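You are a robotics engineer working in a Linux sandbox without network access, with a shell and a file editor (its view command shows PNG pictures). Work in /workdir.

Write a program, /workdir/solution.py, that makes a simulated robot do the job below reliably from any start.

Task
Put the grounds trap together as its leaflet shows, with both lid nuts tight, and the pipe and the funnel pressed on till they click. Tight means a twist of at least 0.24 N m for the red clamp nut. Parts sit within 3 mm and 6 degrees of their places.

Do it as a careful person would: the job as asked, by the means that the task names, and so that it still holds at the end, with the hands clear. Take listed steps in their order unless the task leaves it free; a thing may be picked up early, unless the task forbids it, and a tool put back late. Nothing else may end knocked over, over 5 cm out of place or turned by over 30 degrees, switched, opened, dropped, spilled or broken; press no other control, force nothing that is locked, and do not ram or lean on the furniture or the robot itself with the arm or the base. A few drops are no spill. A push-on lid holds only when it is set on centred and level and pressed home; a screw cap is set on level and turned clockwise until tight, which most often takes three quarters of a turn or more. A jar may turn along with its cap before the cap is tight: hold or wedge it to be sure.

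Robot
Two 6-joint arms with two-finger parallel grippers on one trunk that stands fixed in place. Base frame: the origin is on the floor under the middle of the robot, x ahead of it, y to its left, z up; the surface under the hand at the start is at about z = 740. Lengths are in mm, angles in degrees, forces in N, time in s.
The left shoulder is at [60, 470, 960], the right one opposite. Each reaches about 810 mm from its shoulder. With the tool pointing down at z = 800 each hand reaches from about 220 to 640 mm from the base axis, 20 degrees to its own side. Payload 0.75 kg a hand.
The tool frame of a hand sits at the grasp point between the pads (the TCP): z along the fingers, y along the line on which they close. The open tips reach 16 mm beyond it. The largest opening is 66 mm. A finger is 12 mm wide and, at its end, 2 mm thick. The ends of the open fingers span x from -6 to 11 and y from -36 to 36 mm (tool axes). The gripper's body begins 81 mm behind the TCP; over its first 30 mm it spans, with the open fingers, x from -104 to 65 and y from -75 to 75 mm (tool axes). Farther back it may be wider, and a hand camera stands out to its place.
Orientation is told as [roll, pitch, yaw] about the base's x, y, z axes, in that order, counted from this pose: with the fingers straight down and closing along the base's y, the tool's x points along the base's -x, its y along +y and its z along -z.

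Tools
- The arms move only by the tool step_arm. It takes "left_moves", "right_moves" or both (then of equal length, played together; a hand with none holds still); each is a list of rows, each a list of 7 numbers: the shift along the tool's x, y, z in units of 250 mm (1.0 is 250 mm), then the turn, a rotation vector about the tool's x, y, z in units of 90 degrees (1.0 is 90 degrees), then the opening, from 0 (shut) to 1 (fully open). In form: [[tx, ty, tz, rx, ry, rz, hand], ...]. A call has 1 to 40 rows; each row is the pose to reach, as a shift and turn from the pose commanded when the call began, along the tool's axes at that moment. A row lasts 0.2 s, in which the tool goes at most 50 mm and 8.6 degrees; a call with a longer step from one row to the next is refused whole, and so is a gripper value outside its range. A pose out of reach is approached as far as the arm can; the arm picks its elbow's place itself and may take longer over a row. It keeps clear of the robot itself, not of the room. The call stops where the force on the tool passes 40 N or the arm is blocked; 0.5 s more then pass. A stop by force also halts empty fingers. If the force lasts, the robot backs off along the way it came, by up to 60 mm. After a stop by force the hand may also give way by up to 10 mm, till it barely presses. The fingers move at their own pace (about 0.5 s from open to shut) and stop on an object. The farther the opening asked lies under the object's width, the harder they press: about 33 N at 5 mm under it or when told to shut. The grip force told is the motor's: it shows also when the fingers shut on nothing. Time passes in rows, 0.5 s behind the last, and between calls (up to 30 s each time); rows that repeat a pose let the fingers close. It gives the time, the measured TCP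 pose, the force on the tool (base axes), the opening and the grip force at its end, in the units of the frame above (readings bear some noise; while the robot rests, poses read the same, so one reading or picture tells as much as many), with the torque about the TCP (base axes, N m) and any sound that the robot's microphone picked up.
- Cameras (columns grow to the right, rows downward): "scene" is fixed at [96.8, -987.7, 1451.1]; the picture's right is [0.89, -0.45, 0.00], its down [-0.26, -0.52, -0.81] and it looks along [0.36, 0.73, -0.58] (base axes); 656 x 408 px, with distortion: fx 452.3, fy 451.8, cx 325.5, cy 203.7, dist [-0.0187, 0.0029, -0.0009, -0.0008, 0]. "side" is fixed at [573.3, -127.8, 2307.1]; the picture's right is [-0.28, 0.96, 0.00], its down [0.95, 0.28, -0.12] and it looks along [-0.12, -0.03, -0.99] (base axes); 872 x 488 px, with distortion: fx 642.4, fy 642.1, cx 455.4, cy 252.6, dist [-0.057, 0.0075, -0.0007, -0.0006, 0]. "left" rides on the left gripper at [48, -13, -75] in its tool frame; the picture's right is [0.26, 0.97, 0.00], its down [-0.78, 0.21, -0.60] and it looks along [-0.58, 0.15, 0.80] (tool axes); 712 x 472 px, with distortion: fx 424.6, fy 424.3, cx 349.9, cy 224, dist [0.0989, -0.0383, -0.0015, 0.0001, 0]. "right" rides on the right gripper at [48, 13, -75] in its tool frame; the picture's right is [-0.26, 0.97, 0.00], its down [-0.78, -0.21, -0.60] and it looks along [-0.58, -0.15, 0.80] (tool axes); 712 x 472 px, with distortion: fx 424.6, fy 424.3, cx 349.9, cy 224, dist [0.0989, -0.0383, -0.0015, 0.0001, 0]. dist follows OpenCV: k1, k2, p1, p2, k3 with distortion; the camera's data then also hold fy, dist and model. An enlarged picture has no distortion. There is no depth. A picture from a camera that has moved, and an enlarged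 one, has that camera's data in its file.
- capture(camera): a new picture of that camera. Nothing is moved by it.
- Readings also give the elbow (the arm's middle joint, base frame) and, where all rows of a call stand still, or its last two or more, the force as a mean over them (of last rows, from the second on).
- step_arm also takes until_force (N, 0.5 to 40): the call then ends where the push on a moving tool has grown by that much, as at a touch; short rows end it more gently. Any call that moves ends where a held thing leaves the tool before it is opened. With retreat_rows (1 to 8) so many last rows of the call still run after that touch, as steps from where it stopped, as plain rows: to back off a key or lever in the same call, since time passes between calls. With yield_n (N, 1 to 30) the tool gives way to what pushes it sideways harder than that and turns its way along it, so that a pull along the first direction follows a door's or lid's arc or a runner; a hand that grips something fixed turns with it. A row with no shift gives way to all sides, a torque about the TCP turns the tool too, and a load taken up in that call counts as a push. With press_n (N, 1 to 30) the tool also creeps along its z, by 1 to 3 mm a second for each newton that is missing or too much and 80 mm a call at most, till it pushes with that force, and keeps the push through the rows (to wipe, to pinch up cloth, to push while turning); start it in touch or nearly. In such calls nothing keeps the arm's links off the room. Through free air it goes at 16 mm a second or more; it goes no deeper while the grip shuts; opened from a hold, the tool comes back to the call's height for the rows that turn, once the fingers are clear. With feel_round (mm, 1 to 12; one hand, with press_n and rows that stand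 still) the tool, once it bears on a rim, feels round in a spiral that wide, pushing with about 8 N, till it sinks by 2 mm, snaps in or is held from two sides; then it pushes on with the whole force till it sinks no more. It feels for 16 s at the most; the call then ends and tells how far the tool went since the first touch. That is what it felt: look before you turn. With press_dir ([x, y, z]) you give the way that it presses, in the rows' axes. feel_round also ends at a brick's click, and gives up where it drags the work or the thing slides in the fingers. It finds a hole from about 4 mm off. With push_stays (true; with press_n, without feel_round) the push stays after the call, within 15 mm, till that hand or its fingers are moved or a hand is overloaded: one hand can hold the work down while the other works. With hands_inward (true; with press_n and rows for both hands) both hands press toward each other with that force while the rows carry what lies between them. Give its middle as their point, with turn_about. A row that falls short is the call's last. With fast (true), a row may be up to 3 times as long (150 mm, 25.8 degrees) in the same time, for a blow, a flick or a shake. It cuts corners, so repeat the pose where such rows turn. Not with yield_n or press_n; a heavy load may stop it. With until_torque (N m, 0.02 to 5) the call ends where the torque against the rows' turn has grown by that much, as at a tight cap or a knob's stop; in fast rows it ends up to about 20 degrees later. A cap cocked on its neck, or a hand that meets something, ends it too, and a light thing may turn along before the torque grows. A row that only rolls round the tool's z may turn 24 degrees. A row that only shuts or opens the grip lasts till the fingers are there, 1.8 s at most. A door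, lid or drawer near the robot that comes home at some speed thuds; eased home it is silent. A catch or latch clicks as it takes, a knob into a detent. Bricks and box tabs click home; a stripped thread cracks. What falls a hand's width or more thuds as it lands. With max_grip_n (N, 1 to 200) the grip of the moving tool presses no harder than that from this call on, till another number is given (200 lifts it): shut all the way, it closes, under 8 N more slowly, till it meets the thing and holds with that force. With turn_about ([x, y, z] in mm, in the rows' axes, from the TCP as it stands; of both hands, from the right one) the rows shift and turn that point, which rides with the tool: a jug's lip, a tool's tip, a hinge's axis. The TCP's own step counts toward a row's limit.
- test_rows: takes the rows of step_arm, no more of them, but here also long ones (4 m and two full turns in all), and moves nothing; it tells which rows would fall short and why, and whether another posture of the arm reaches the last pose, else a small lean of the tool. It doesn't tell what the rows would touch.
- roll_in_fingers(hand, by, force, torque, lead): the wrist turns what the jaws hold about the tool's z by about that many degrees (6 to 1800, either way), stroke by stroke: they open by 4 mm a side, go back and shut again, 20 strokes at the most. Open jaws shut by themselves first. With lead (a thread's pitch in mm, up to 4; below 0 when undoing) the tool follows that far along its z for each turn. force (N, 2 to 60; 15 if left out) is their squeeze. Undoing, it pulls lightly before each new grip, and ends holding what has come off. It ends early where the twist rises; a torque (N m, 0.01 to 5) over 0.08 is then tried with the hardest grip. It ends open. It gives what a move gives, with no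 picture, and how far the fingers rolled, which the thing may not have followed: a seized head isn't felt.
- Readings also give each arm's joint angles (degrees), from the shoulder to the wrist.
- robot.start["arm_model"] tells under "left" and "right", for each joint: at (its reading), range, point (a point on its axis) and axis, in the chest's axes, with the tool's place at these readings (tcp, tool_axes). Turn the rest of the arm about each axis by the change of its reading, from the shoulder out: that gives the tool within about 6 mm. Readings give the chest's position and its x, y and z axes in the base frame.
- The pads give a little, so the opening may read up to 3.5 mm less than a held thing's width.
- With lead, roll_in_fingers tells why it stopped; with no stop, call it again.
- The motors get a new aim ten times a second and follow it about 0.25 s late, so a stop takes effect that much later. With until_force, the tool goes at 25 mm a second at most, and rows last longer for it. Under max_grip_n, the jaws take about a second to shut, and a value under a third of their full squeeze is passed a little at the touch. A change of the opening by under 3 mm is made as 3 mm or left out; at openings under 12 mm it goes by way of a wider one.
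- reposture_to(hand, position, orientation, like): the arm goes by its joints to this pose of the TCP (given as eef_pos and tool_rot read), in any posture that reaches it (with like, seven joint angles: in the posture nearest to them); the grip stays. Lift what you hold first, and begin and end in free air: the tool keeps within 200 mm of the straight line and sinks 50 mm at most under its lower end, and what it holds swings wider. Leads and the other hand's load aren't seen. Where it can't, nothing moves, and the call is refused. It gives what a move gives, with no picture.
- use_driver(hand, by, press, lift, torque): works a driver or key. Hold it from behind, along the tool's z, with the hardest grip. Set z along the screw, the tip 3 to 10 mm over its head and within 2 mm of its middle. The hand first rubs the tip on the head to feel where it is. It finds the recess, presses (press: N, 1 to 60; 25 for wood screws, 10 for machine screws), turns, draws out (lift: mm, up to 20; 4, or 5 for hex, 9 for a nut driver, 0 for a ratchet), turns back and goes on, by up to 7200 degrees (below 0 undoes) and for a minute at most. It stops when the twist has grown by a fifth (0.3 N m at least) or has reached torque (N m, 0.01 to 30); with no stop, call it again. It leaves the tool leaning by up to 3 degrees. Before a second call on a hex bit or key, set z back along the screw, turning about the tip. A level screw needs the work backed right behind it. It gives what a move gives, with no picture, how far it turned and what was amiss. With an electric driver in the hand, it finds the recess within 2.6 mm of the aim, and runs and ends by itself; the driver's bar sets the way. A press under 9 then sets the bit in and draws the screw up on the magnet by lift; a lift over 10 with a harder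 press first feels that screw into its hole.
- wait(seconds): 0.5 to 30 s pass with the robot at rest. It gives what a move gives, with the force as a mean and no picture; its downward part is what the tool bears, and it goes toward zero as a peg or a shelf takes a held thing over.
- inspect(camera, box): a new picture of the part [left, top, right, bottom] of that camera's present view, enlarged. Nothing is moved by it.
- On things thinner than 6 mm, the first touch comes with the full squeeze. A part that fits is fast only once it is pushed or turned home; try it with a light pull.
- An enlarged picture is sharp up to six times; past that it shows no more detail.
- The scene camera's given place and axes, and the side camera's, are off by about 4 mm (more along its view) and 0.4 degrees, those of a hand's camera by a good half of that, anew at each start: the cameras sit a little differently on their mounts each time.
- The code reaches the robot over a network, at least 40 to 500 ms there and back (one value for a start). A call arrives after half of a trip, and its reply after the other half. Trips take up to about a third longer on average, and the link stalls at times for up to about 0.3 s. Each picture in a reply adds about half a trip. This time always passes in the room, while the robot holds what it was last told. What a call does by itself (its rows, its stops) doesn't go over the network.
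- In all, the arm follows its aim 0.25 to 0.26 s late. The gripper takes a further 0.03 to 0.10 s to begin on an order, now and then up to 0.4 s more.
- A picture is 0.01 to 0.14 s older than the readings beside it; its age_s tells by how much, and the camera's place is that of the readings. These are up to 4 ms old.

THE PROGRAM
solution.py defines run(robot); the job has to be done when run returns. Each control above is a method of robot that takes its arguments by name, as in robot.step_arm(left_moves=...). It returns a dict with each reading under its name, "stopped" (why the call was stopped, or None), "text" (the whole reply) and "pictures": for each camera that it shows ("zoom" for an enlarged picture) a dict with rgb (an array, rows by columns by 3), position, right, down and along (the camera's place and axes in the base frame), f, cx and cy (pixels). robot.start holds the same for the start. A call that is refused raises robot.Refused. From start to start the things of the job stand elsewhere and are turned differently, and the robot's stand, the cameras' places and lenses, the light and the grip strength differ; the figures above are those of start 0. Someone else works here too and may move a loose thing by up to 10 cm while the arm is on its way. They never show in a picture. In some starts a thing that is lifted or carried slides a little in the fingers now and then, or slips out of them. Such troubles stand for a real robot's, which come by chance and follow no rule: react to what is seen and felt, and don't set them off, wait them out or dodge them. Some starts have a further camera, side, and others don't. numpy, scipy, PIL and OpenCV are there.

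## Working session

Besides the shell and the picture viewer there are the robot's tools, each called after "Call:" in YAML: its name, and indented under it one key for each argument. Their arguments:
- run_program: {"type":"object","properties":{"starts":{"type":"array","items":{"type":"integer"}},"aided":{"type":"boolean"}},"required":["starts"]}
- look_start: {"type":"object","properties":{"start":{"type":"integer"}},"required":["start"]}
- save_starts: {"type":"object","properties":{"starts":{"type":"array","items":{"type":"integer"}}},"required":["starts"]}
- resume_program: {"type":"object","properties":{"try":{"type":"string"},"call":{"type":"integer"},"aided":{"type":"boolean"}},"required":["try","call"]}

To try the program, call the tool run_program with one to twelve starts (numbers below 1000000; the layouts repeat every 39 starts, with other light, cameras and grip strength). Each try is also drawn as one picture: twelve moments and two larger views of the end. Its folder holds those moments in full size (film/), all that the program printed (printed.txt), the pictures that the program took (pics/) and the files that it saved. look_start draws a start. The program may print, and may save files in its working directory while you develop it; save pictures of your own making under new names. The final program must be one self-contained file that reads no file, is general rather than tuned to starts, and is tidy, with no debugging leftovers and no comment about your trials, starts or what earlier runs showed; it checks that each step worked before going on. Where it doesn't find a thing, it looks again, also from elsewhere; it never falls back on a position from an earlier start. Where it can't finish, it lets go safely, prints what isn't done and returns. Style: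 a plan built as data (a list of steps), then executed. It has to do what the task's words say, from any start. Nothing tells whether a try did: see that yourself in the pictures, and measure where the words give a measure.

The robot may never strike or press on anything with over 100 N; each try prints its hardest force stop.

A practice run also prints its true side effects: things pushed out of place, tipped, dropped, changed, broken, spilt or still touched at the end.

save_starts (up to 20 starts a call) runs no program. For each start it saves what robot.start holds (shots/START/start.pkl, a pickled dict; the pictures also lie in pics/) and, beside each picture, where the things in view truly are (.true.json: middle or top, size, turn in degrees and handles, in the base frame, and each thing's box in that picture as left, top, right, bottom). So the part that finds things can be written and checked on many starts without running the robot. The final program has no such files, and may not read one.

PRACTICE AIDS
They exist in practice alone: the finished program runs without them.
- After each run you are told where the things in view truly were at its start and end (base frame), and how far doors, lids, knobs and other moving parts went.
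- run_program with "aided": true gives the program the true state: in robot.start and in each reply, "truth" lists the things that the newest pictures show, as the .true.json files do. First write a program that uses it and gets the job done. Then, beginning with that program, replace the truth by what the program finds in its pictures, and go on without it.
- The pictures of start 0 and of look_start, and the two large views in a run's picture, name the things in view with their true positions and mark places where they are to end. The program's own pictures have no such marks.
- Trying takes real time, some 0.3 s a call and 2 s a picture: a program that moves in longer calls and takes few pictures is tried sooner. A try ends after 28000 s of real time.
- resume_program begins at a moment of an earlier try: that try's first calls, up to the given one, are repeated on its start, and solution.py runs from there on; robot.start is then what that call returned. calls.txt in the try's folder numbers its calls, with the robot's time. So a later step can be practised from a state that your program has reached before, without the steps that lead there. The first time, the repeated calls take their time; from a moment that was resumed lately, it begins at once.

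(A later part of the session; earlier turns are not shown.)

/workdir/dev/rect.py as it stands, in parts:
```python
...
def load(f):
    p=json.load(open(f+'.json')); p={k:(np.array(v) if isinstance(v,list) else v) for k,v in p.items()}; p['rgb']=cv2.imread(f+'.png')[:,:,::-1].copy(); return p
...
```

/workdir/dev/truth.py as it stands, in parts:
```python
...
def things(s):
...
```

```bash
cd /workdir && cat src/a_geom.py src/b_shape.py src/d_vision.py
```

```text
import itertools

import cv2
import numpy as np
from scipy.spatial.transform import Rotation

# ----------------------------------------------------------------------------------------------
# Poses: 4 x 4 matrices, lengths in mm, angles in degrees
# ----------------------------------------------------------------------------------------------

X, Y, Z = np.eye(3)
DOWN = np.diag([-1.0, 1.0, -1.0])


def norm(v):
    return float(np.linalg.norm(v))


def unit(v):
    return v / np.maximum(np.linalg.norm(v, axis=-1, keepdims=True), 1e-12)


def wrap(angle, period=360.0):
    return (angle + period / 2) % period - period / 2


def rot(vector):
    """Rotation matrix of a rotation vector in degrees."""
    return cv2.Rodrigues(np.radians(np.asarray(vector, float)))[0]


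def rotvec(matrix):
    return Rotation.from_matrix(matrix[:3, :3]).as_rotvec(degrees=True)


def pose(position=(0, 0, 0), rotation=None):
    T = np.eye(4)
    T[:3, 3] = position
    if rotation is not None:
        T[:3, :3] = rotation
    return T


def flat(x, y, z, yaw):
    return pose((x, y, z), rot(Z * yaw))


def yaw_of(T):
    return float(np.degrees(np.arctan2(T[1, 0], T[0, 0])))


def tilt_of(T):
    return float(np.degrees(np.arccos(np.clip(T[2, 2], -1, 1))))


def inv(T):
    return pose(-T[:3, :3].T @ T[:3, 3], T[:3, :3].T)


def apply(T, points):
    return np.asarray(points, float) @ T[:3, :3].T + T[:3, 3]


def shifted(T, shift):
    return pose(T[:3, 3] + shift, T[:3, :3])


def turned(T, vector, pivot=None):
    """T turned by a rotation vector (base axes) about a point, by default its own origin."""
    pivot = T[:3, 3] if pivot is None else np.asarray(pivot, float)
    R = rot(vector)
    return pose(pivot + R @ (T[:3, 3] - pivot), R @ T[:3, :3])


def gap(A, B):
    """Shift and rotation vector (base axes) that take pose A to pose B."""
    return B[:3, 3] - A[:3, 3], rotvec(B[:3, :3] @ A[:3, :3].T)


def between(A, B, share):
    shift, turn = gap(A, B)
    return shifted(turned(A, turn * share), shift * share)


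def swing(a, b):
    """Shortest rotation vector that takes direction a to direction b."""
    axis = np.cross(a, b)
    return unit(axis) * np.degrees(np.arctan2(norm(axis), np.dot(a, b)))


# ----------------------------------------------------------------------------------------------
# Shapes: the edges that a part shows and the solids that hide them
# ----------------------------------------------------------------------------------------------

class Shape:
    """Edges and solids of a part in its own frame; round features stand along its z.

    An edge may have an inward direction: crossing it that way, the picture should change by tone
    (lighter, redder, yellower).
    """

    def __init__(self, tone=(0, 0, 0)):
        self.tone = np.array(tone, float)
        self.marks = np.zeros((0, 10))
        self.boxes, self.cones, self.outlines = [], [], []

    @staticmethod
    def _line(a, b, count, inward):
        shares = (np.arange(count)[:, None] + 1.0) / (count + 1)
        rest = np.r_[unit(b - a), inward, norm(b - a) / count]
        return np.c_[a + shares * (b - a), np.tile(rest, (count, 1))]

    def line(self, a, b, count, inward=(0, 0, 0)):
        self.marks = np.vstack([self.marks, self._line(np.array(a, float), np.array(b, float), count, inward)])

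    def path(self, corners, counts, side=0):
        """Edges from corner to corner; inward is toward (side 1) or away from (-1) their middle."""
        corners = np.array(corners, float)
        middle = (corners.min(0) + corners.max(0)) / 2
        for a, b, count in zip(corners, corners[1:], counts):
            self.line(a, b, count, side * unit(middle - (a + b) / 2))

    def rectangle(self, x0, x1, y0, y1, z, nx, ny, side=0):
        self.path([(x0, y0, z), (x1, y0, z), (x1, y1, z), (x0, y1, z), (x0, y0, z)], [nx, ny, nx, ny], side)

    def ring(self, x, y, z, radius, count, side=0):
        angles = np.arange(count) * 2 * np.pi / count
        out = np.stack([np.cos(angles), np.sin(angles), 0 * angles], 1)
        lengths = np.full(count, 2 * np.pi * radius / count)
        self.marks = np.vstack([self.marks, np.c_[(x, y, z) + radius * out, np.cross(Z, out), -side * out, lengths]])

    def box(self, xs, ys, zs):
        self.boxes.append(np.sort([xs, ys, zs], axis=1).T)

    def cone(self, x, y, z0, r0, z1, r1, count=0, side=0):
        """A surface of revolution; with a count, its outline is an edge too."""
        self.cones.append((x, y, z0, r0, z1, r1))
        if count:
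            self.outlines.append((x, y, z0, r0, z1, r1, count, side))

    def edges(self, eye):
        """Rows of point, tangent, inward direction and length for all edges as seen from eye."""
        marks = [self.marks]
        for x, y, z0, r0, z1, r1, count, side in self.outlines:
            reach = np.hypot(eye[0] - x, eye[1] - y)
            radius = r0 + (r1 - r0) * (eye[2] - z0) / (z1 - z0)
            for way in (-1, 1) if abs(radius) < reach else ():
                angle = np.arctan2(eye[1] - y, eye[0] - x) + way * np.arccos(radius / reach)
                out = np.array([np.cos(angle), np.sin(angle), 0])
                marks.append(self._line((x, y, z0) + r0 * out, (x, y, z1) + r1 * out, count, -side * out))
        return np.vstack(marks)

    def hides(self, points, eye, grow=-0.2):
        """Whether the solids, grown by so much, lie between each point and eye."""
        hidden = np.zeros(len(points), bool)
        span = np.linalg.norm(eye - points, axis=1)
        rays = (eye - points) / span[:, None]
        with np.errstate(divide='ignore', invalid='ignore'):
            for low, high in self.boxes:
                a, b = (low - grow - points) / rays, (high + grow - points) / rays
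                enter, leave = np.minimum(a, b).max(1), np.maximum(a, b).min(1)
                hidden |= (enter < leave) & (leave > 0) & (enter < span)
            for x, y, z0, r0, z1, r1 in self.cones:
                p = points - (x, y, z0)
                if z0 == z1:
                    t = -p[:, 2] / rays[:, 2]
                    radius = np.linalg.norm(p[:, :2] + t[:, None] * rays[:, :2], axis=1)
                    hidden |= (t > 0.6) & (t < span) & (radius > r0 - grow) & (radius < r1 + grow)
                    continue
                slope = (r1 - r0) / (z1 - z0)
                r, dr = r0 + grow + slope * p[:, 2], slope * rays[:, 2]
                a = (rays[:, :2] ** 2).sum(1) - dr * dr
                b = (p[:, :2] * rays[:, :2]).sum(1) - r * dr
                root = np.sqrt(b * b - a * ((p[:, :2] ** 2).sum(1) - r * r))
                for t in ((-b - root) / a, (-b + root) / a):
                    height = p[:, 2] + t * rays[:, 2]
                    hidden |= (t > 0.6) & (t < span) & (height > -grow) & (height < z1 - z0 + grow)
        return hidden


# ----------------------------------------------------------------------------------------------
# Vision: fitting the shapes' edges to pictures
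# ----------------------------------------------------------------------------------------------

class Body:
    """Something with a pose to be fitted: a part or a camera.

    spread gives the doubt in its pose (three shifts, three turns about pivot; base axes), or is
    None for a pose that is taken as known.
    """

    def __init__(self, T, spread=None, shape=None, pivot=(0, 0, 0)):
        self.T, self.prior = T.copy(), T.copy()
        self.spread = None if spread is None else np.asarray(spread, float)
        self.shape, self.pivot = shape, np.asarray(pivot, float)
        self.match, self.seen, self.doubt = 0.0, 0.0, np.zeros(6)

    def centre(self):
        return apply(self.T, self.pivot)

    def nudge(self, step):
        self.T = shifted(turned(self.T, step[3:], self.centre()), step[:3])

    def drift(self):
        return np.r_[self.centre() - apply(self.prior, self.pivot), gap(self.prior, self.T)[1]]


def camera_pose(picture):
    u, _, vt = np.linalg.svd(np.column_stack([picture['right'], picture['down'], picture['along']]))
    return pose(picture['position'], u @ vt)


class View:
    """A picture with its lens; views taken from the same place share one camera Body."""

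    BINS = 8

    def __init__(self, picture, camera):
        self.rgb, self.camera = picture['rgb'], camera
        self.height, self.width = self.rgb.shape[:2]
        self.f = np.array([picture['f'], picture.get('fy', picture['f'])], float)
        self.middle = np.array([picture['cx'], picture['cy']], float)
        self.dist = np.asarray(picture.get('dist', np.zeros(5)), float)
        self.free = np.ones((self.height, self.width), np.uint8)
        logs = np.log(self.rgb.astype(np.float32) + 25)
        mix = np.array([[1, 1, 1], [1.5, -1.5, 0], [0.9, 0.9, -1.8]], np.float32) / 3
        self.tones = cv2.GaussianBlur(cv2.transform(logs, mix), (0, 0), 0.6)
        steps = np.linalg.norm(self.tones[::3, 2:] - self.tones[::3, :-2], axis=2)
        self.grain = max(float(np.median(steps[steps > 0])) / 2, 0.002)
        self._slopes = {}

    def eye(self):
        return self.camera.T[:3, 3]

    def pixels(self, local):
        """Pixels of points given in the camera's axes; far outside the picture if not in front."""
        xy = local[..., :2] / np.maximum(local[..., 2:], 1e-3)
        k1, k2, p1, p2, k3 = self.dist
        x, y = xy[..., 0], xy[..., 1]
        r = np.minimum(x * x + y * y, 1.6)
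        bent = np.stack([x * k + 2 * p1 * x * y + p2 * (r + 2 * x * x),
                         y * k + 2 * p2 * x * y + p1 * (r + 2 * y * y)], -1)
        return np.clip(bent * self.f + self.middle, -2e4, 2e4)

    def project(self, points):
        return self.pixels(apply(inv(self.camera.T), points))

    def rays(self, pixels):
        flat_pixels = ((np.asarray(pixels, float) - self.middle) / self.f).reshape(-1, 1, 2)
        xy = cv2.undistortPoints(flat_pixels, np.eye(3), self.dist).reshape(-1, 2)
        return unit(np.c_[xy, np.ones(len(xy))] @ self.camera.T[:3, :3].T)

    def on_plane(self, pixels, z):
        rays = self.rays(pixels)
        return self.eye() + rays * ((z - self.eye()[2]) / rays[:, 2:])

    def shows(self, pixels):
        """Whether pixels lie in the picture and not on the robot."""
        u, v = np.rint(pixels[..., 0]).astype(int), np.rint(pixels[..., 1]).astype(int)
        inside = (u > 2) & (v > 2) & (u < self.width - 3) & (v < self.height - 3)
        return inside & (self.free[np.clip(v, 0, self.height - 1), np.clip(u, 0, self.width - 1)] > 0)

    def blank(self, local, margin):
        """Leave out the convex hull of points given in the camera's axes."""
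        hull = cv2.convexHull(np.rint(self.pixels(local)).astype(np.int32))
        cv2.fillConvexPoly(self.free, hull, 0)
        cv2.polylines(self.free, [hull], True, 0, int(2 * margin) + 1)

    def slopes(self, blur):
        """For each edge direction, a map of how clearly such an edge lies within blur pixels."""
        if blur not in self._slopes:
            gx, gy = (cv2.Sobel(self.tones, cv2.CV_32F, *order, scale=1 / 8) for order in ((1, 0), (0, 1)))
            xx, yy, xy = (gx * gx).sum(2), (gy * gy).sum(2), (gx * gy).sum(2)
            a, b = cv2.blur(xx - yy, (3, 3)), cv2.blur(2 * xy, (3, 3))
            power = np.hypot(a, b)
            clear = power / (power + (3 * self.grain + 0.006) ** 2) * self.free
            direction = np.arctan2(b, a)
            disc = cv2.getStructuringElement(cv2.MORPH_ELLIPSE, (2 * blur + 1,) * 2)
            maps = []
            for k in range(self.BINS):
                agree = np.maximum(np.cos(direction - 2 * np.pi * k / self.BINS), 0) ** 3
                near = cv2.dilate((clear * agree).astype(np.float32), disc)
                maps.append(cv2.GaussianBlur(near, (0, 0), 0.6 * blur))
            maps = np.array(maps)
            self._slopes[blur] = maps - 0.7 * maps.mean(0)
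        return self._slopes[blur]

    def crossings(self, pixels, normals, tones, reach, keep=5):
        """Offsets and clarity of the strongest edges on lines through pixels along normals.

        An edge counts less where the picture changes against the expected tone.
        """
        offsets = np.arange(-int(reach) - 2, int(reach) + 3, dtype=float)
        along = np.c_[-normals[:, 1], normals[:, 0]]
        profile = 0
        for side in (-1.5, 0, 1.5):
            at = ((pixels + side * along)[:, None] + offsets[:, None] * normals[:, None]).astype(np.float32)
            profile = profile + cv2.remap(self.tones, at, None, cv2.INTER_CUBIC, borderMode=cv2.BORDER_REPLICATE)
        change = (profile[:, 2:] - profile[:, :-2]) / 6
        slope = np.linalg.norm(change, axis=2)
        left, peak, right = slope[:, :-2], slope[:, 1:-1], slope[:, 2:]
        places = offsets[2:-2] + np.clip(0.5 * (right - left) / np.maximum(2 * peak - left - right, 1e-9), -1, 1)
        clarity = peak ** 2 / (peak ** 2 + (2.5 * self.grain + 0.004) ** 2)
        clarity *= (peak > left) & (peak >= right) & (peak > 1.5 * self.grain)
        clarity *= self.shows(pixels[:, None] + places[..., None] * normals[:, None])
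        clarity *= np.where((change[:, 1:-1] * tones[:, None]).sum(2) < 0, 0.25, 1)
        clarity *= 0.6 + 0.4 * peak / np.maximum(peak.max(1, keepdims=True), 1e-9)
        best = np.argsort(-clarity, axis=1)[:, :keep]
        return np.take_along_axis(places, best, 1), np.take_along_axis(clarity, best, 1)


class Trace:
    """The edges of one body that one view should show."""

    def __init__(self, view, body, others=()):
        self.view, self.body = view, body
        eye = apply(inv(body.T), view.eye())
        marks = body.shape.edges(eye)
        points, tangents, inward, lengths = marks[:, :3], marks[:, 3:6], marks[:, 6:9], marks[:, 9]
        world = apply(body.T, points)
        pixels = view.project(world)
        index = np.flatnonzero(view.shows(pixels))
        index = index[~body.shape.hides(points[index], eye)]
        for other in others:
            if other is not body:
                back = inv(other.T)
                index = index[~other.shape.hides(apply(back, world[index]), apply(back, view.eye()), 0.3)]
        ahead = view.project(apply(body.T, points[index] + 0.1 * tangents[index])) - pixels[index]
        scale = view.f[0] / np.linalg.norm(points[index] - eye, axis=1)
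        stretch = np.linalg.norm(ahead, axis=1) / (0.1 * scale)
        good = stretch > 0.15
        self.index = index = index[good]
        self.points, self.pixels, self.scale = points[index], pixels[index], scale[good]
        self.normals = unit(np.c_[ahead[good, 1], -ahead[good, 0]])
        self.lengths = np.minimum(lengths[index], 8) * stretch[good]
        across = view.project(apply(body.T, self.points + 0.1 * inward[index])) - self.pixels
        self.tones = np.sign(((across * self.normals).sum(1)).round(6))[:, None] * body.shape.tone

    def bins(self, roll=0.0):
        angles = np.arctan2(self.normals[:, 1], self.normals[:, 0]) + np.radians(roll)
        return np.rint(angles / np.pi * View.BINS).astype(int) % View.BINS

    def search(self, reach):
        """Find the picture's edges within reach (mm) of where the shape's edges lie."""
        self.reach = np.clip(reach * self.scale, 3, 60)
        self.offsets, self.clarity = self.view.crossings(self.pixels, self.normals, self.tones, self.reach.max())

    def misses(self, narrow):
        """Each point's way (pixels) to the edge it likely belongs to, its likelihood and noise."""
        moved = ((self.view.project(apply(self.body.T, self.points)) - self.pixels) * self.normals).sum(1)
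        noise = np.hypot(0.55, 0.22 * self.scale)
        width = np.maximum(self.reach * narrow, noise)
        ways = self.offsets - moved[:, None]
        odds = self.clarity * np.exp(-0.5 * (ways / width[:, None]) ** 2)
        total = odds.sum(1)
        return (odds * ways).sum(1) / (total + 1e-9), total / (total + 0.15), odds.max(1), noise

    def gradients(self):
        """World points, and how their pixels move along the normals as they shift."""
        world = apply(self.body.T, self.points)
        here = self.view.project(world)
        steps = [((self.view.project(world + 0.05 * axis) - here) * self.normals).sum(1) for axis in (X, Y, Z)]
        return world, np.stack(steps, 1) / 0.05


def fit(views, bodies, reaches=(6, 2.5, 1.2), screens=()):
    """Move the bodies and cameras that have a spread till the edges agree with the pictures."""
    cameras = list({id(view.camera): view.camera for view in views}.values())
    loose = [item for item in list(bodies) + cameras if item.spread is not None]
    slot = {id(item): slice(6 * k, 6 * k + 6) for k, item in enumerate(loose)}
    stiffness = np.concatenate([item.spread ** -2.0 for item in loose] + [[]])
    traces = []
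    for reach in reaches:
        traces = [Trace(view, body, [*bodies, *screens]) for view in views for body in bodies]
        traces = [trace for trace in traces if len(trace.index) > 3]
        for trace in traces:
            trace.search(reach)
        levers = [trace.gradients() for trace in traces]
        for narrow in (0.6, 0.6, 0.45, 0.45, 0.33, 0.33, 0.25, 0.25) if loose else ():
            H = np.diag(stiffness)
            g = -stiffness * np.concatenate([item.drift() for item in loose])
            for trace, (world, grad) in zip(traces, levers):
                way, likely, _, noise = trace.misses(narrow)
                J = np.zeros((len(way), len(g)))
                for item, sign in ((trace.body, 1), (trace.view.camera, -1)):
                    if id(item) in slot:
                        J[:, slot[id(item)]] = sign * np.c_[grad, np.radians(np.cross(world - item.centre(), grad))]
                weight = likely * trace.lengths / 12 / noise ** 2
                H += J.T @ (J * weight[:, None])
                g += J.T @ (weight * way)
            step = np.linalg.solve(H, g)
            for item in loose:
                item.nudge(step[slot[id(item)]])
    if loose:
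        doubts = np.sqrt(np.diag(np.linalg.inv(H)))
        for item in loose:
            item.doubt = doubts[slot[id(item)]]
    for item in list(bodies) + cameras:
        own = [trace for trace in traces if item is trace.body or item is trace.view.camera]
        item.seen = sum(trace.lengths.sum() for trace in own)
        item.match = sum(trace.misses(0.25)[2] @ trace.lengths for trace in own) / max(item.seen, 1e-9)
    return traces


def slide(view, bodies, reach, rolls=(0,), scales=(1,), screens=(), count=1):
    """Coarse search: likely motions (base frame) that lay the bodies' outline on the picture.

    The outline is shifted by up to reach (mm), rolled about the line of sight and scaled.
    """
    traces = [Trace(view, body, [*bodies, *screens]) for body in bodies]
    traces = [trace for trace in traces if len(trace.index)]
    if not traces:
        return []
    pixels = np.vstack([trace.pixels for trace in traces])
    weights = np.concatenate([trace.lengths for trace in traces])
    centre = np.vstack([apply(trace.body.T, trace.points) for trace in traces]).mean(0)
    middle, sight = view.project(centre), centre - view.eye()
    span = int(min(reach * view.f[0] / norm(sight), 160)) + 1
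    blur = int(np.clip(span // 14, 1, 4))
    pad = span + 80
    maps = np.pad(view.slopes(blur), ((0, 0), (pad, pad), (pad, pad)))
    some = np.arange(0, len(pixels), max(1, len(pixels) // 400))
    found = []
    for roll, scale in itertools.product(rolls, scales):
        at = middle + scale * (pixels - middle) @ rot(Z * roll)[:2, :2].T
        at = np.clip(np.rint(at).astype(int), -79, (view.width + 78, view.height + 78)) + pad - span
        bins = np.concatenate([trace.bins(roll) for trace in traces])
        score = sum(weights[k] * maps[bins[k], at[k, 1]:at[k, 1] + 2 * span + 1:blur,
                                      at[k, 0]:at[k, 0] + 2 * span + 1:blur] for k in some)
        for _ in range(count):
            v, u = np.unravel_index(score.argmax(), score.shape)
            found.append((score[v, u], np.array([u, v]) * blur - span, roll, scale))
            score[max(v - 2, 0):v + 3, max(u - 2, 0):u + 3] = -np.inf
    motions, taken = [], []
    for _, shift, roll, scale in sorted(found, key=lambda entry: -entry[0]):
        if len(motions) < count and all(norm(shift - other) > 2 * blur for other in taken):
            taken.append(shift)
            motion = shifted(turned(np.eye(4), unit(sight) * roll, centre), sight * (1 / scale - 1))
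            motions.append((motion, swing(unit(sight), view.rays(middle + shift)[0])))
    return motions


def aim_camera(view, bodies, reach, rolls=(-4, -2, 0, 2, 4), scales=(0.96, 1, 1.04), screens=(), count=2):
    """Correct a camera's pose by bodies whose poses are known."""
    camera, start, best = view.camera, view.camera.T, None
    for motion, turn in slide(view, bodies, reach, rolls, scales, screens, count):
        camera.T = inv(turned(motion, turn, start[:3, 3])) @ start
        fit([view], bodies, (min(reach, 8), 3, 1.5), screens)
        if best is None or camera.match > best[0]:
            best = camera.match, camera.seen, camera.doubt, camera.T
    if best:
        camera.match, camera.seen, camera.doubt, camera.T = best
```

```bash
cd /workdir && cat src/e_fingers.py src/f_kin.py dev/lib.py dev/mk.sh dev/truth.py dev/fit_tank.py dev/fit_parts.py
```

```text
def finger_shape(opening):
    """The outline of both fingers in the tool's axes."""
    shape = Shape((-1, 0, 0))
    for side in (-1, 1):
        y = side * opening / 2
        shape.line((-20.6, y + side * 5.5, -40), (-0.7, y, 15), 20, side * Y)
        shape.line((-0.7, y, 15), (9.5, y, 15), 6, -Z)
        shape.line((9.0, y + side * 2.4, 15), (18.1, y + side * 21.8, -30), 16, -Z)
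    return shape


def blank_fingers(view, mount, opening):
    """Leave the fingers out of a hand camera's view; mount is the camera's pose on the tool."""
    blade = [(-0.7, 0, 15), (9.5, 0, 15), (9, 2.4, 15), (-26, 7, -55), (22.1, 30.4, -50), (30, 0, -52), (-26, 30, -55)]
    root = [(x, y, z) for x, z in ((34, -55), (30, -49), (-26, -55), (-26, -72), (30, -66)) for y in (1, 15, 30, 45)]
    margin = view.f[0] / 130
    for side, corners in itertools.product((-1, 1), (blade, root)):
        points = (np.array(corners, float) + Y * opening / 2) * (1, side, 1)
        points = (points[:, None] + points[None]).reshape(-1, 3) / 2
        local = apply(inv(mount), points)
        view.blank(local[local[:, 2] > 2], margin)


# ----------------------------------------------------------------------------------------------
# Kinematics: waist, shoulder, elbow, forearm roll, wrist pitch, wrist roll
# ----------------------------------------------------------------------------------------------

class Linkage:
    """One arm's geometry; the left arm's mirrored joints are counted like the right arm's."""

    JOINTS = [0, 1, 3, 4, 5, 6]

    def __init__(self, model, chest):
        points = np.array(model['point'], float)
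        side = np.sign(model['axis'][0][2])
        self.signs = np.array([side, 1, 1, side, 1, side])
        self.low, self.high = np.sort(np.array(model['range'])[self.JOINTS] * self.signs[:, None], 1).T
        self.shoulder = points[1] + np.round(chest, -1)
        upper = points[3] - points[1]
        self.upper, self.fore = norm(upper), norm(points[5] - points[3])
        self.hand = norm(np.array(model['tcp']) - points[5])
        at = self.angles(model['at'])
        ahead = upper @ rot(Z * at[0])[:, 0]
        self.crook = np.degrees(np.arctan2(ahead, upper[2])) - at[1]

    def angles(self, readings):
        return np.array(readings, float)[self.JOINTS] * self.signs

    def chain(self, q):
        """Each joint's axis and a point on it, and the tool's pose."""
        waist = rot(Z * q[0])
        elbow = self.shoulder + self.upper * (waist @ rot(Y * (q[1] + self.crook)))[:, 2]
        forearm = waist @ rot(Y * (q[1] + q[2])) @ rot(Z * q[3])
        wrist = elbow + self.fore * forearm[:, 2]
        tool = forearm @ rot(Y * q[4]) @ rot(Z * q[5])
        axes = np.array([Z, waist[:, 1], waist[:, 1], forearm[:, 2], forearm[:, 1], tool[:, 2]])
        points = np.array([self.shoulder, self.shoulder, elbow, wrist, wrist, wrist])
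        return axes, points, pose(wrist + self.hand * tool[:, 2], tool)

    def forward(self, q):
        return self.chain(q)[2]

    def inverse(self, T):
        """Joint angles (elbow up, wrist bent down) of one pose or many, and the reach to spare."""
        R = T[..., :3, :3]
        wrist = T[..., :3, 3] - self.hand * R[..., 2] - self.shoulder
        out, span = np.hypot(wrist[..., 0], wrist[..., 1]), np.linalg.norm(wrist, axis=-1)
        waist = np.arctan2(wrist[..., 1], wrist[..., 0])
        bend = np.arccos(np.clip((span ** 2 - self.upper ** 2 - self.fore ** 2) / (2 * self.upper * self.fore), -1, 1))
        upper = np.arctan2(out, wrist[..., 2]) - np.arctan2(self.fore * np.sin(bend), self.upper + self.fore * np.cos(bend))
        c, s, cf, sf = np.cos(waist), np.sin(waist), np.cos(upper + bend), np.sin(upper + bend)
        forearm = np.stack([np.stack([c * cf, s * cf, -sf], -1), np.stack([-s, c, 0 * c], -1),
                            np.stack([c * sf, s * sf, cf], -1)], -2)
        M = forearm @ R
        crook = np.radians(self.crook)
        q = np.stack([waist, upper - crook, bend + crook, np.arctan2(M[..., 1, 2], M[..., 0, 2]),
                      np.arccos(np.clip(M[..., 2, 2], -1, 1)), np.arctan2(M[..., 2, 1], -M[..., 2, 0])], -1)
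        return np.degrees(q), self.upper + self.fore - span
import glob,pickle,json,sys
for _f in sorted(glob.glob('/workdir/src/*.py')):
    exec(compile(open(_f).read(),_f,'exec'),globals())
from sheet import sheet
from truth import things
def loadpic(f):
    p=json.load(open(f+'.json')); p={k:(np.array(v) if isinstance(v,list) else v) for k,v in p.items()}; p['rgb']=cv2.imread(f+'.png')[:,:,::-1].copy(); return p
def overlay(view,bodies,s=1,crop=None,mask=True,screens=()):
    im=view.rgb[:,:,::-1].copy()
    if mask:
        cs,_=cv2.findContours(1-view.free,cv2.RETR_LIST,cv2.CHAIN_APPROX_NONE); cv2.drawContours(im,cs,-1,(255,0,255),1)
    x0,y0=0,0
    if crop: x0,y0,x1,y1=crop; im=im[y0:y1,x0:x1]
    im=cv2.resize(im,None,fx=s,fy=s,interpolation=cv2.INTER_CUBIC)
    for b in bodies:
        t=Trace(view,b,[*bodies,*screens])
        if len(t.index)<1: continue
        t.search(1.2); m=t.misses(0.25)[2]
        for p,n,q in zip(t.pixels,t.normals,m):
            c=((p-(x0,y0)+.5)*s-.5); d=np.array([-n[1],n[0]])*1.5
            cv2.line(im,tuple(np.rint((c-d)*16).astype(int)),tuple(np.rint((c+d)*16).astype(int)),(0,200,0) if q>0.3 else (0,0,255),1,cv2.LINE_AA,4)
    return im
def ba(make,par,free,views,poses,iters=6,reaches=None,verbose=True):
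    """make(par)->Shape; views[i] sees body pose poses[i] (Body, fixed); cameras are refit, then params solved with Schur."""
    for it in range(iters):
        reach=(reaches or [4,3,2,1.5,1.2,1.2])[min(it,len(reaches or [0]*6)-1)]
        sh=make(par); alt=[make({**par,k:par[k]+0.01}) for k in free]
        H=np.eye(len(free))/ (3.0**2); g=np.zeros(len(free))
        for v,T in zip(views,poses):
            b=Body(T,None,sh); fit([v],[b],(reach,))
            t=Trace(v,b)
            if len(t.index)<5: continue
            t.search(reach); way,lk,_,noise=t.misses(0.35); world,grad=t.gradients(); eye=apply(inv(T),v.eye())
            Jp=np.stack([((apply(T,a.edges(eye)[t.index,:3])-world)*grad).sum(1)/0.01 for a in alt],1)
            w=lk*t.lengths/12/noise**2
            if v.camera.spread is None: H+=Jp.T@(Jp*w[:,None]); g+=Jp.T@(w*way); continue
            Jc=-np.c_[grad,np.radians(np.cross(world-v.camera.centre(),grad))]
            A=Jc.T@(Jc*w[:,None])+np.diag(v.camera.spread**-2.); B=Jp.T@(Jc*w[:,None]); gc=Jc.T@(w*way)-v.camera.spread**-2.*v.camera.drift()
            H+=Jp.T@(Jp*w[:,None])-B@np.linalg.solve(A,B.T); g+=Jp.T@(w*way)-B@np.linalg.solve(A,gc)
        d=np.linalg.solve(H,g); par={**par,**{k:par[k]+x for k,x in zip(free,d)}}
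    sd=np.sqrt(np.diag(np.linalg.inv(H)))
    if verbose: print(' '.join(f'{k}={par[k]:.2f}({s:.2f})' for k,s in zip(free,sd)))
    return par
#!/bin/bash
# usage: mk.sh extra.py [module letters]  -> solution.py
cd /workdir; cat src/*.py > solution.py; for f in "$@"; do cat $f >> solution.py; done; python3 -c "import ast;ast.parse(open('solution.py').read())"
import pickle,json,numpy as np
def things(s):
    th={}
    for c in ['scene','side','left','right']:
        try: t=json.load(open(f'/workdir/shots/{s}/pics/000_{c}.true.json'))
        except Exception: continue
        for x in t['things']:
            th[(x['name'],tuple(x['centre']))]=x
    out={}
    short={'grounds trap tank':'tank','white baffle':'white','orange baffle':'orange','strainer basket':'basket','trap lid':'lid','white standpipe':'pipe','red clamp nut':'nut','blue inlet funnel':'funnel'}
    for (n,c),x in th.items():
        k=short.get(n,n)
        if k=='nut': k='nut0' if 'nut0' not in out else 'nut1'
        out[k]=x
    return out
from lib import *
np.set_printoptions(precision=1,suppress=True,linewidth=170)
def make(p):
    s=Shape((1,0,0)); L,W,H,t=p['L'],p['W'],p['H'],p['t']; l,w=L-t,W-t
    s.rectangle(-L,L,-W,W,H,36,22,1); s.rectangle(-l,l,-w,w,H,36,22,-1); s.rectangle(-L,L,-W,W,0,20,12); s.rectangle(-l,l,-w,w,p['fl'],14,8)
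    s.box((-L,L),(-W,W),(0,p['fl']))
    for a in (-1,1):
        s.box((a*l,a*L),(-W,W),(0,H)); s.box((-L,L),(a*w,a*W),(0,H))
        for b in (-1,1): s.line((a*L,b*W,0),(a*L,b*W,H),12)
        e,lw,lz,lb=p['le'],p['lw'],p['lz'],p['lb']
        s.box((a*L,a*e),(-lw,lw),(lb,lz))
        for z in (lz,lb): s.path([(a*L,-lw,z),(a*e,-lw,z),(a*e,lw,z),(a*L,lw,z)],[6,6,6],int(z==lz))
        s.cone(a*p['sx'],0,lz,p['sr'],p['sz'],p['sr'],4); s.ring(a*p['sx'],0,p['sz'],p['sr']-.3,10,1)
        for x in (p['x1'],p['x2']):
            for b in (-1,1):
                x0,x1=x+b*p['g'],x+b*(p['g']+p['rt']); y=a*p['ry']; z=p['rz']
                s.box((x0,x1),(y,a*w),(0,z)); s.path([(x0,a*w,z),(x0,y,z),(x1,y,z),(x1,a*w,z)],[3,2,3],1)
                for xx in (x0,x1): s.line((xx,y,5),(xx,y,z),10)
        s.box((-l,p['dx']),(a*p['dy'],a*w),(p['dz']-3,p['dz'])); s.path([(-l,a*p['dy'],p['dz']),(p['dx'],a*p['dy'],p['dz']),(p['dx'],a*w,p['dz'])],[12,2],0); s.line((-l,a*w,p['dz']),(p['dx'],a*w,p['dz']),8)
    s.ring(p['px'],0,p['pz'],p['pr'],16,1); s.ring(p['px'],0,p['pz'],p['pi'],14,-1); s.cone(p['px'],0,p['bz'],p['pR'],p['pz']-1,p['pR'],4); s.ring(p['px'],0,p['bz'],p['pR'],12)
    s.box((p['px']-22,l),(-20,20),(0,p['bz']))
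    s.cone(0,0,0,0,0.001,0)
    return s
par=dict(L=140,W=85,H=128,t=2.5,fl=3,le=171,lw=15.5,lz=128,lb=120,sx=157,sr=4,sz=146,x1=-15,x2=50,g=3,rt=4,ry=75,rz=122,dx=-25,dy=71,dz=40,px=100,pz=50,pr=14,pi=11.5,pR=14.5,bz=32)
def handview(p,o=66):
    cam=Body(camera_pose(p),[10,10,10,4,4,4]); v=View(p,cam); return v
MOUNT={s:pose((48,13*s,-75),np.array([[-.2562*s,-.776,-.5765],[.9667,-.2055*s,-.153*s],[0,-.5965,.8026]])) for s in (1,-1)}
def views():
    V=[]
    S=pickle.load(open('../runs/005_start0/shots.pkl','rb')); S6=pickle.load(open('../runs/006_start0/shots.pkl','rb'))
    for tag,c,p in [S[i] for i in (0,1,2,3,4,5,14)]+[S6[6]]:
        v=handview(p); blank_fingers(v,MOUNT[1 if c=='right' else -1],66); V.append(v)
    for f in ('007_zoom','008_zoom'):
        p=loadpic('../runs/003_start0/pics/'+f); V.append(View(p,Body(camera_pose(p),[4,4,4,.4,.4,.4])))
    return V
T=flat(491,-190,740,-86)
if __name__=='__main__':
    import time
    V=views(); b=Body(T,None,make(par))
    for v in V:
        t=time.time(); aim_camera(v,[b],45); print(v.camera.drift(),round(v.camera.match,2),int(v.camera.seen),round(time.time()-t,1))
    sheet([overlay(V[i],[b]) for i in (1,2,3,4)],'../v/a.png',2,800,530)
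    pickle.dump([v.camera.T for v in V],open('/tmp/cams.pkl','wb'))
from lib import *
from fit_tank import handview,MOUNT
np.set_printoptions(precision=1,suppress=True,linewidth=170)
def lid(p):
    s=Shape((-1,0,0)); L,W,t,e,lw=p['L'],p['W'],p['t'],p['le'],p['lw']
    s.box((-L,L),(-W,W),(0,t)); s.box((-e,e),(-lw,lw),(0,t))
    for z in (0,t):
        for a in (-1,1):
            s.line((-L,a*W,z),(L,a*W,z),30,-a*Y); s.line((a*e,-lw,z),(a*e,lw,z),5,-a*X)
            for b in (-1,1):
                s.line((a*L,b*lw,z),(a*L,b*W,z),9,-a*X); s.line((a*L,b*lw,z),(a*e,b*lw,z),5,-b*Y)
            s.ring(a*p['sx'],0,z,p['hr'],10,-1)
    h0,h1,hw,hz,hb,leg=p['h0'],p['h1'],p['hw'],p['hz'],p['hb'],p['leg']
    s.box((h0,h1),(-hw,hw),(hb,hz)); s.rectangle(h0,h1,-hw,hw,hz,12,3); s.rectangle(h0+leg,h1-leg,-hw,hw,hb,8,1)
    for x0,x1 in ((h0,h0+leg),(h1-leg,h1)):
        s.box((x0,x1),(-hw,hw),(0,hz))
        for x in (x0,x1):
            for y in (-hw,hw): s.line((x,y,t),(x,y,hb),3)
    s.ring(p['px'],0,p['pz'],p['pr'],16,-1); s.ring(p['px'],0,p['pz'],p['pi'],14,1); s.cone(p['px'],0,t,p['pR'],p['pz']-1,p['pR'],4)
    return s
LID=dict(L=140,W=86,t=4,le=171,lw=15.5,sx=156,hr=5.5,h0=-40,h1=40,hw=6,hz=36,hb=26,leg=10,px=-85,pz=22,pr=12,pi=9,pR=12.5)
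def basket(p):
    s=Shape((0,-1,0)); A,B,H,t=p['A'],p['B'],p['H'],p['t']
    s.rectangle(-A,A,-B,B,H,14,20,1); s.rectangle(-A+t,A-t,-B+t,B-t,H,14,20); s.rectangle(-A,A,-B,B,0,10,14,1)
    s.box((-A,A),(-B,B),(0,3))
    for a in (-1,1):
        s.box((a*A,a*(A-t)),(-B,B),(0,H)); s.box((-A,A),(a*B,a*(B-t)),(0,H))
        for b in (-1,1): s.line((a*A,b*B,0),(a*A,b*B,H),8)
        for z in (p['hz'],p['hb']): s.line((-A+t,a*p['hw'],z),(A-t,a*p['hw'],z),12)
    s.box((-A,A),(-p['hw'],p['hw']),(p['hb'],p['hz']))
    return s
BASKET=dict(A=52,B=77,H=80,t=2.5,hw=6,hz=78,hb=64)
def baffle(p):
    s=Shape(p.get('tone',(0,0,0))); t,B,H,T,b,top,low=p['t'],p['B'],p['H'],p['T'],p['b'],p['top'],p['low']
    s.box((-t,t),(-B,B),(0,H)); s.box((-T,T),(-b,b),(low,top))
    for a in (-1,1):
        s.path([(a*t,-b,H),(a*t,-B,H),(a*t,-B,0),(a*t,B,0),(a*t,B,H),(a*t,b,H)],[7,14,20,14,7])
        s.path([(a*T,-b,low),(a*T,-b,top),(a*T,b,top),(a*T,b,low),(a*T,-b,low)],[4,9,4,9]); s.line((-T,a*b,top),(T,a*b,top),3)
    return s
BAFFLE=dict(t=2,B=81,H=97,T=6.3,b=30,top=119,low=97)
def hv(run,i):
    tag,c,p=pickle.load(open(f'../runs/{run}/shots.pkl','rb'))[i]; v=handview(p)
    if 'dist' in p: blank_fingers(v,MOUNT[1 if c=='right' else -1],66)
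    return v
if __name__=='__main__':
    ims=[]
    for make,par,T,V,free in [(lid,LID,flat(443,-515,740,-163),[hv('005_start0',i) for i in (7,8,9,1,4)]+[hv('008_start0',1)],'L t lw sx hr h0 h1 hw hb leg px pz pr pi pR le'),
        (basket,BASKET,flat(596,265,740,-49),[hv('005_start0',i) for i in (13,14,15)]+[hv('006_start0',4)],'A H t hw hz hb'),
        (baffle,BAFFLE,flat(520,153,752,-90),[hv('005_start0',i) for i in (13,14,0,20)]+[hv('006_start0',i) for i in (4,5)],'t H T b low top')]:
        b=Body(T,None,make(par))
        for v in V: aim_camera(v,[b],45)
        par=ba(make,par,free.split(),V,[T]*len(V),10,[5,4,3,2.5,2,2,1.5,1.5,1.2,1.2]); b=Body(T,None,make(par))
        print([(v.camera.drift(),round(v.camera.match,2)) for v in V])
        ims+=[overlay(V[i],[b]) for i in (1,2,len(V)-1)]
    sheet(ims,'../v/a.png',3,660,438)
```

View /workdir/start0/pics/000_side.png

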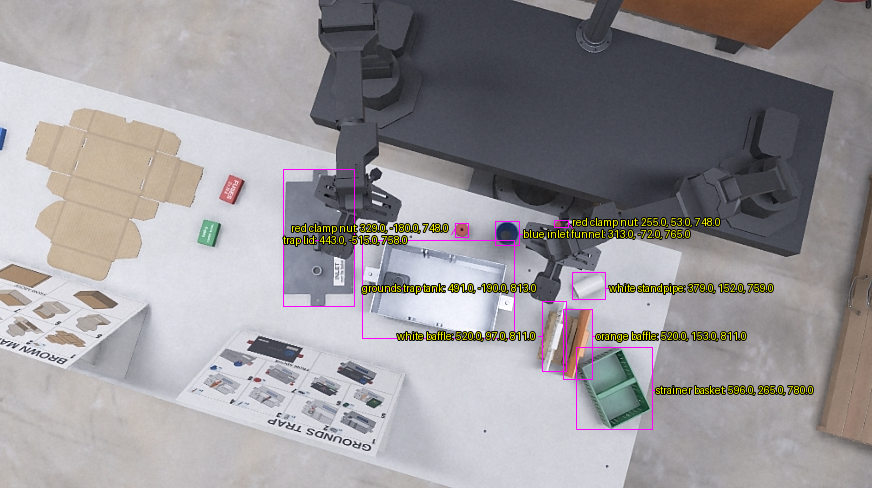

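View /workdir/start0/pics/000_scene.png

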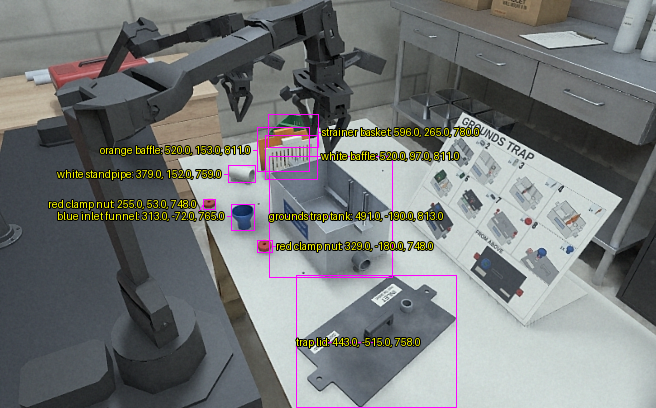

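```bash
cd /workdir && cat dev/sheet.py dev/kincal.py dev/base0.py; cat /tmp/exp.py; cd dev; python3 -c "
from lib import *
for s in (0,9,22):
    d=pickle.load(open(f'../runs/009_start{s}/cal.pkl','rb'))
    print(s,[(n,c,p['rgb'].shape,round(p['f'])) for n,c,p in d['zoom']])
print(things(0))
"
```

```text
import sys,pickle,cv2,numpy as np
def sheet(ims,out,cols=3,w=600,h=400,tags=None):
    o=[]
    for i,im in enumerate(ims):
        s=min(w/im.shape[1],h/im.shape[0]); im=cv2.resize(im,None,fx=s,fy=s,interpolation=cv2.INTER_AREA if s<1 else cv2.INTER_CUBIC)[:h,:w]
        c=np.zeros((h,w,3),np.uint8); c[:im.shape[0],:im.shape[1]]=im
        if tags: cv2.putText(c,str(tags[i]),(5,18),0,0.6,(0,255,255),2)
        o.append(c)
    while len(o)%cols: o.append(o[0]*0)
    cv2.imwrite(out,np.vstack([np.hstack(o[i:i+cols]) for i in range(0,len(o),cols)]))
if __name__=='__main__':
    S=pickle.load(open(sys.argv[1],'rb')); idx=[int(x) for x in sys.argv[4:]] or range(len(S))
    cols=int(sys.argv[2]); w=int(sys.argv[3])
    sheet([S[i][2]['rgb'][:,:,::-1] for i in idx],'/workdir/v/a.png',cols,w,w*2//3,[f'{i} {S[i][0]}' for i in idx])
from lib import *
import fit_tank
np.set_printoptions(precision=2,suppress=True,linewidth=190,formatter={'float':lambda x:'%5.1f'%x})
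P=dict(fit_tank.par); P.update(W=84.8,H=127,fl=3.6,le=171,lw=15.4,lz=127.1,lb=117,sx=156.4,sr=3.6,sz=143.8,x1=-15,x2=50.1,g=2.76,rt=4.1,ry=74.6,rz=119,dx=-24.3,dy=70.3,dz=36,px=99.4,pz=59.4,pr=14.2,pR=14.3,bz=36,t=2.3,pi=11.8)
TANK=fit_tank.make(P)
def tool_of(r,h): return pose(r[h+'_eef_pos'],Rotation.from_euler('xyz',r[h+'_tool_rot'],degrees=True).as_matrix()@DOWN)
if __name__=='__main__':
  res={}
  for s in (0,9,22):
    d=pickle.load(open(f'../runs/009_start{s}/cal.pkl','rb')); st=d['start']; t=things(s)['tank']; T=flat(*t['centre'][:2],740,t['yaw']); b=Body(T,None,TANK)
    for h in ('left','right'):
        k=Linkage(st['arm_model'][h],st['chest position']); m0=inv(tool_of(st,h))@camera_pose(st['pictures'][h])
        cam=Body(m0,[2.5,2.5,2.5,.25,.25,.25]); fit([View(st['pictures'][h],cam)],[Body(np.eye(4),None,finger_shape(st[h+'_opening']))],(6,4,2,1)); mount=cam.T
        out=[]
        for hh,lg,tool,p,_ in d['hand']:
            if hh!=h: continue
            c0=camera_pose(p)@inv(m0)@mount; v=View(p,Body(c0,[10,10,10,4,4,4])); blank_fingers(v,mount,66)
            aim_camera(v,[b],70,rolls=(-6,-4,-2,0,2,4,6),count=3); true=v.camera.T@inv(mount); q=k.inverse(camera_pose(p)@inv(m0))[0]
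            out.append((q,true,v.camera.match,v.camera.doubt,lg,v.camera.T))
            if s==9: print(h[0],q,'|',k.inverse(true)[0]-q,'|',np.r_[gap(k.forward(q),true)],round(v.camera.match,2))
        res[s,h]=(k,mount,out)
  pickle.dump({a:(k.__dict__,m,o) for a,(k,m,o) in res.items()},open('/tmp/kin.pkl','wb'))
import numpy as np, pickle, time
from scipy.spatial.transform import Rotation as Rot
R0=np.diag([-1.,1.,-1.])
def rpy(r): return Rot.from_euler('xyz',r,degrees=True).as_matrix()@R0
class Arm:
    def __init__(s,robot,h):
        s.robot,s.h=robot,h; s.last=robot.start
        s.p=np.array(robot.start[h+'_eef_pos'],float); s.R=rpy([0,0,0]); s.g=1.0
    def meas(s): return np.array(s.last[s.h+'_eef_pos']),rpy(s.last[s.h+'_tool_rot'])
    def go(s,p,R=None,g=None,n=None,hold=0,**kw):
        R=s.R if R is None else R; g=s.g if g is None else g
        d=s.R.T@(np.array(p,float)-s.p); w=Rot.from_matrix(s.R.T@R).as_rotvec(degrees=True)
        n=n or int(max(1,np.ceil(np.linalg.norm(d)/35),np.ceil(np.linalg.norm(w)/7)))
        rows=[[*(d*k/n/250),*(w*k/n/90),g] for k in list(range(1,n+1))+[n]*hold]
        s.last=s.robot.step_arm(**{s.h+'_moves':[[float(x) for x in r] for r in rows]},**kw)
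        s.p,s.R,s.g=np.array(p,float),R,g
        return s.last
    def rep(s,tag=''):
        p,R=s.meas(); r=s.last; h=s.h
        print(tag,'t',r['time'],'cmd',s.p.round(1),'err',(p-s.p).round(1),Rot.from_matrix(R@s.R.T).as_rotvec(degrees=True).round(1),'F',r[h+'_force'],'T',r[h+'_torque'],'q',r[h+'_joint angles'],r['stopped'])
def proj(pic,P):
    d=np.array(P,float)-pic['position']; z=d@pic['along']
    return np.array([d@pic['right']/z*pic['f']+pic['cx'],d@pic['down']/z*pic['f']+pic['cy']]),z
SH=[]
def shot(robot,cam,tag,P=None,size=None,base=None):
    if P is None:
        r=robot.capture(camera=cam); p=r['pictures'][cam]
    else:
        uv,z=proj(base,P); h=size/2*base['f']/z; H,W=base['rgb'].shape[:2]
        box=[max(0,uv[0]-h),max(0,uv[1]-h*.66),min(W,uv[0]+h),min(H,uv[1]+h*.66)]
        if box[2]-box[0]<8 or box[3]-box[1]<8: print('skip',tag); return None
        p=robot.inspect(camera=cam,box=[int(b) for b in box])['pictures']['zoom']
    SH.append((tag,cam,p)); pickle.dump(SH,open('shots.pkl','wb')); return p

import pickle
def tool_of(r,h): return pose(r[h+'_eef_pos'],Rotation.from_euler('xyz',r[h+'_tool_rot'],degrees=True).as_matrix()@DOWN)
class A:
    def __init__(s,robot,h):
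        s.robot,s.h,s.last=robot,h,robot.start; s.k=Linkage(robot.start['arm_model'][h],robot.start['chest position'])
        s.cmd=tool_of(robot.start,h); s.log=[]
    def play(s,poses):
        for i in range(0,len(poses),40):
            ch=poses[i:i+40]; rows=[]
            for T in ch:
                D=inv(s.cmd)@T; rows.append([float(x) for x in [*(D[:3,3]/250),*(rotvec(D)/90),1]])
            s.last=s.robot.step_arm(**{s.h+'_moves':rows}); s.cmd=ch[-1]
        s.note()
    def note(s): s.log.append((s.last['time'],s.k.inverse(s.cmd)[0],s.k.inverse(tool_of(s.last,s.h))[0],s.k.angles(s.last[s.h+'_joint angles']),s.last[s.h+'_force'],s.last[s.h+'_torque']))
    def goq(s,q,hold=0):
        q0=s.k.inverse(s.cmd)[0]; n=int(max(np.abs(q-q0).max()/5,np.abs(q-q0).sum()/7,np.abs(q-q0)[:3].sum()/3))+1
        s.play([s.k.forward(q0+(q-q0)*(i+1)/n) for i in range(n)]+[s.k.forward(q)]*hold)
def run(robot):
    th={t['name']:t for t in robot.start['truth']} if isinstance(robot.start['truth'],list) else None
    out={'start':{k:v for k,v in robot.start.items()},'hand':[],'zoom':[]}
    arms={h:A(robot,h) for h in ('left','right')}
    for h,sg in (('left',-1),('right',1)): arms[h].goq(np.array([-sg*20,-30,90,0,110,0]))
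    for cam in ('scene','side'):
        if cam not in robot.start['pictures']: continue
        v=View(robot.start['pictures'][cam],Body(camera_pose(robot.start['pictures'][cam])))
        for n,size in (('grounds trap tank',400),('trap lid',400),('orange baffle',260),('blue inlet funnel',200),('white standpipe',200)):
            if n not in th: continue
            c=np.array(th[n]['centre']); uv=v.project(c); r=size/2*v.f[0]/norm(c-v.eye())
            box=[max(0,uv[0]-r),max(0,uv[1]-r*.62),min(v.width,uv[0]+r),min(v.height,uv[1]+r*.62)]
            if box[2]-box[0]>10 and box[3]-box[1]>10: out['zoom'].append((n,cam,robot.inspect(camera=cam,box=[int(b) for b in box])['pictures']['zoom']))
    tank=np.array(th['grounds trap tank']['centre']); rng=np.random.default_rng(1)
    for h,sg in (('left',-1),('right',1)):
        a=arms[h]; got=0; mount=inv(tool_of(robot.start,h))@camera_pose(robot.start['pictures'][h]); poses=[]
        while len(poses)<12:
            T=pose((rng.uniform(200,560),tank[1]+rng.uniform(-350,350),rng.uniform(990,1150)),rot(np.r_[rng.normal(0,15,2),0])@rot(Z*rng.uniform(-180,180))@DOWN)
            q,sp=a.k.inverse(T); c=apply(inv(T@mount),tank)
            if sp>15 and (q>a.k.low+12).all() and (q<a.k.high-12).all() and q[4]>25 and abs(q[3])<60 and c[2]>0 and abs(c[0]/c[2])<.3 and -.4<c[1]/c[2]<.15: poses.append(q)
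        for q in sorted(poses,key=lambda q:q[5]):
            a.goq(q,2); r=robot.capture(camera=h); out['hand'].append((h,a.log[-1],tool_of(a.last,h),r['pictures'][h],{k:v for k,v in r.items() if k!='pictures'}))
        q=np.array([sg*45,20,75,0,85,30.]); a.goq(q,3); a.log=[]
        for d in [.2]*8+[-.2]*16: q=q+d; a.goq(q)
        for i in range(3): a.last=robot.wait(seconds=3); a.note()
        for d in (2,-1,3,-4): q=q+d; a.goq(q); a.goq(q)
        out['log'+h]=a.log[:]
        a.goq(np.array([-sg*20,-30,90,0,110,0]))
    pickle.dump(out,open('cal.pkl','wb'))
0 [('grounds trap tank', 'scene', (412, 656, 3), 1796), ('trap lid', 'scene', (412, 656, 3), 1476), ('orange baffle', 'scene', (412, 656, 3), 3490), ('blue inlet funnel', 'scene', (412, 656, 3), 3791), ('white standpipe', 'scene', (412, 656, 3), 4493), ('grounds trap tank', 'side', (487, 872, 3), 2945), ('trap lid', 'side', (487, 872, 3), 3108), ('orange baffle', 'side', (487, 872, 3), 4548), ('blue inlet funnel', 'side', (487, 872, 3), 6126), ('white standpipe', 'side', (487, 872, 3), 6210)]
9 [('grounds trap tank', 'scene', (412, 656, 3), 1769), ('trap lid', 'scene', (412, 656, 3), 1797), ('orange baffle', 'scene', (412, 656, 3), 2984), ('blue inlet funnel', 'scene', (412, 656, 3), 4130), ('white standpipe', 'scene', (412, 656, 3), 4237), ('grounds trap tank', 'side', (487, 872, 3), 2328), ('trap lid', 'side', (487, 872, 3), 2429), ('orange baffle', 'side', (487, 872, 3), 3736), ('blue inlet funnel', 'side', (487, 872, 3), 4571), ('white standpipe', 'side', (487, 872, 3), 4783)]
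22 [('grounds trap tank', 'scene', (412, 656, 3), 1615), ('trap lid', 'scene', (412, 656, 3), 1728), ('orange baffle', 'scene', (412, 656, 3), 2774), ('blue inlet funnel', 'scene', (412, 656, 3), 3921), ('white standpipe', 'scene', (412, 656, 3), 3989), ('grounds trap tank', 'side', (487, 872, 3), 2203), ('trap lid', 'side', (487, 872, 3), 2344), ('orange baffle', 'side', (487, 872, 3), 3494), ('blue inlet funnel', 'side', (487, 872, 3), 4573), ('white standpipe', 'side', (487, 872, 3), 4432)]
{'tank': {'name': 'grounds trap tank', 'centre': [491.0, -190.0, 813.0], 'size': [342.0, 170.0, 146.0], 'yaw': -86.0, 'tilt': 0, 'foot_top_z': [740.0, 886.0], 'box': [387, -34, 737, 204]}, 'white': {'name': 'white baffle', 'centre': [520.0, 97.0, 811.0], 'size': [13.0, 162.0, 119.0], 'yaw': -90.0, 'tilt': 2, 'foot_top_z': [752.0, 871.0]}, 'orange': {'name': 'orange baffle', 'centre': [520.0, 153.0, 811.0], 'size': [13.0, 162.0, 119.0], 'yaw': -90.0, 'tilt': 2, 'foot_top_z': [752.0, 871.0]}, 'basket': {'name': 'strainer basket', 'centre': [596.0, 265.0, 780.0], 'size': [104.0, 154.0, 80.0], 'yaw': -49.0, 'tilt': 0, 'foot_top_z': [740.0, 820.0]}, 'lid': {'name': 'trap lid', 'centre': [443.0, -515.0, 758.0], 'size': [342.0, 172.0, 36.0], 'yaw': -163.0, 'tilt': 0, 'foot_top_z': [740.0, 776.0], 'box': [39, -32, 372, 195]}, 'pipe': {'name': 'white standpipe', 'centre': [379.0, 152.0, 759.0], 'size': [39.0, 39.0, 70.0], 'yaw': 41.0, 'tilt': 90, 'foot_top_z': [740.0, 779.0]}, 'nut0': {'name': 'red clamp nut', 'centre': [329.0, -180.0, 748.0], 'size': [34.0, 34.0, 16.0], 'yaw': -131.0, 'tilt': 0, 'foot_top_z': [740.0, 756.0]}, 'nut1': {'name': 'red clamp nut', 'centre': [255.0, 53.0, 748.0], 'size': [34.0, 34.0, 16.0], 'yaw': 153.0, 'tilt': 0, 'foot_top_z': [740.0, 756.0]}, 'funnel': {'name':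 'blue inlet funnel', 'centre': [313.0, -72.0, 765.0], 'size': [56.0, 56.0, 50.0], 'yaw': -119.0, 'tilt': 0, 'foot_top_z': [740.0, 790.0]}}
```

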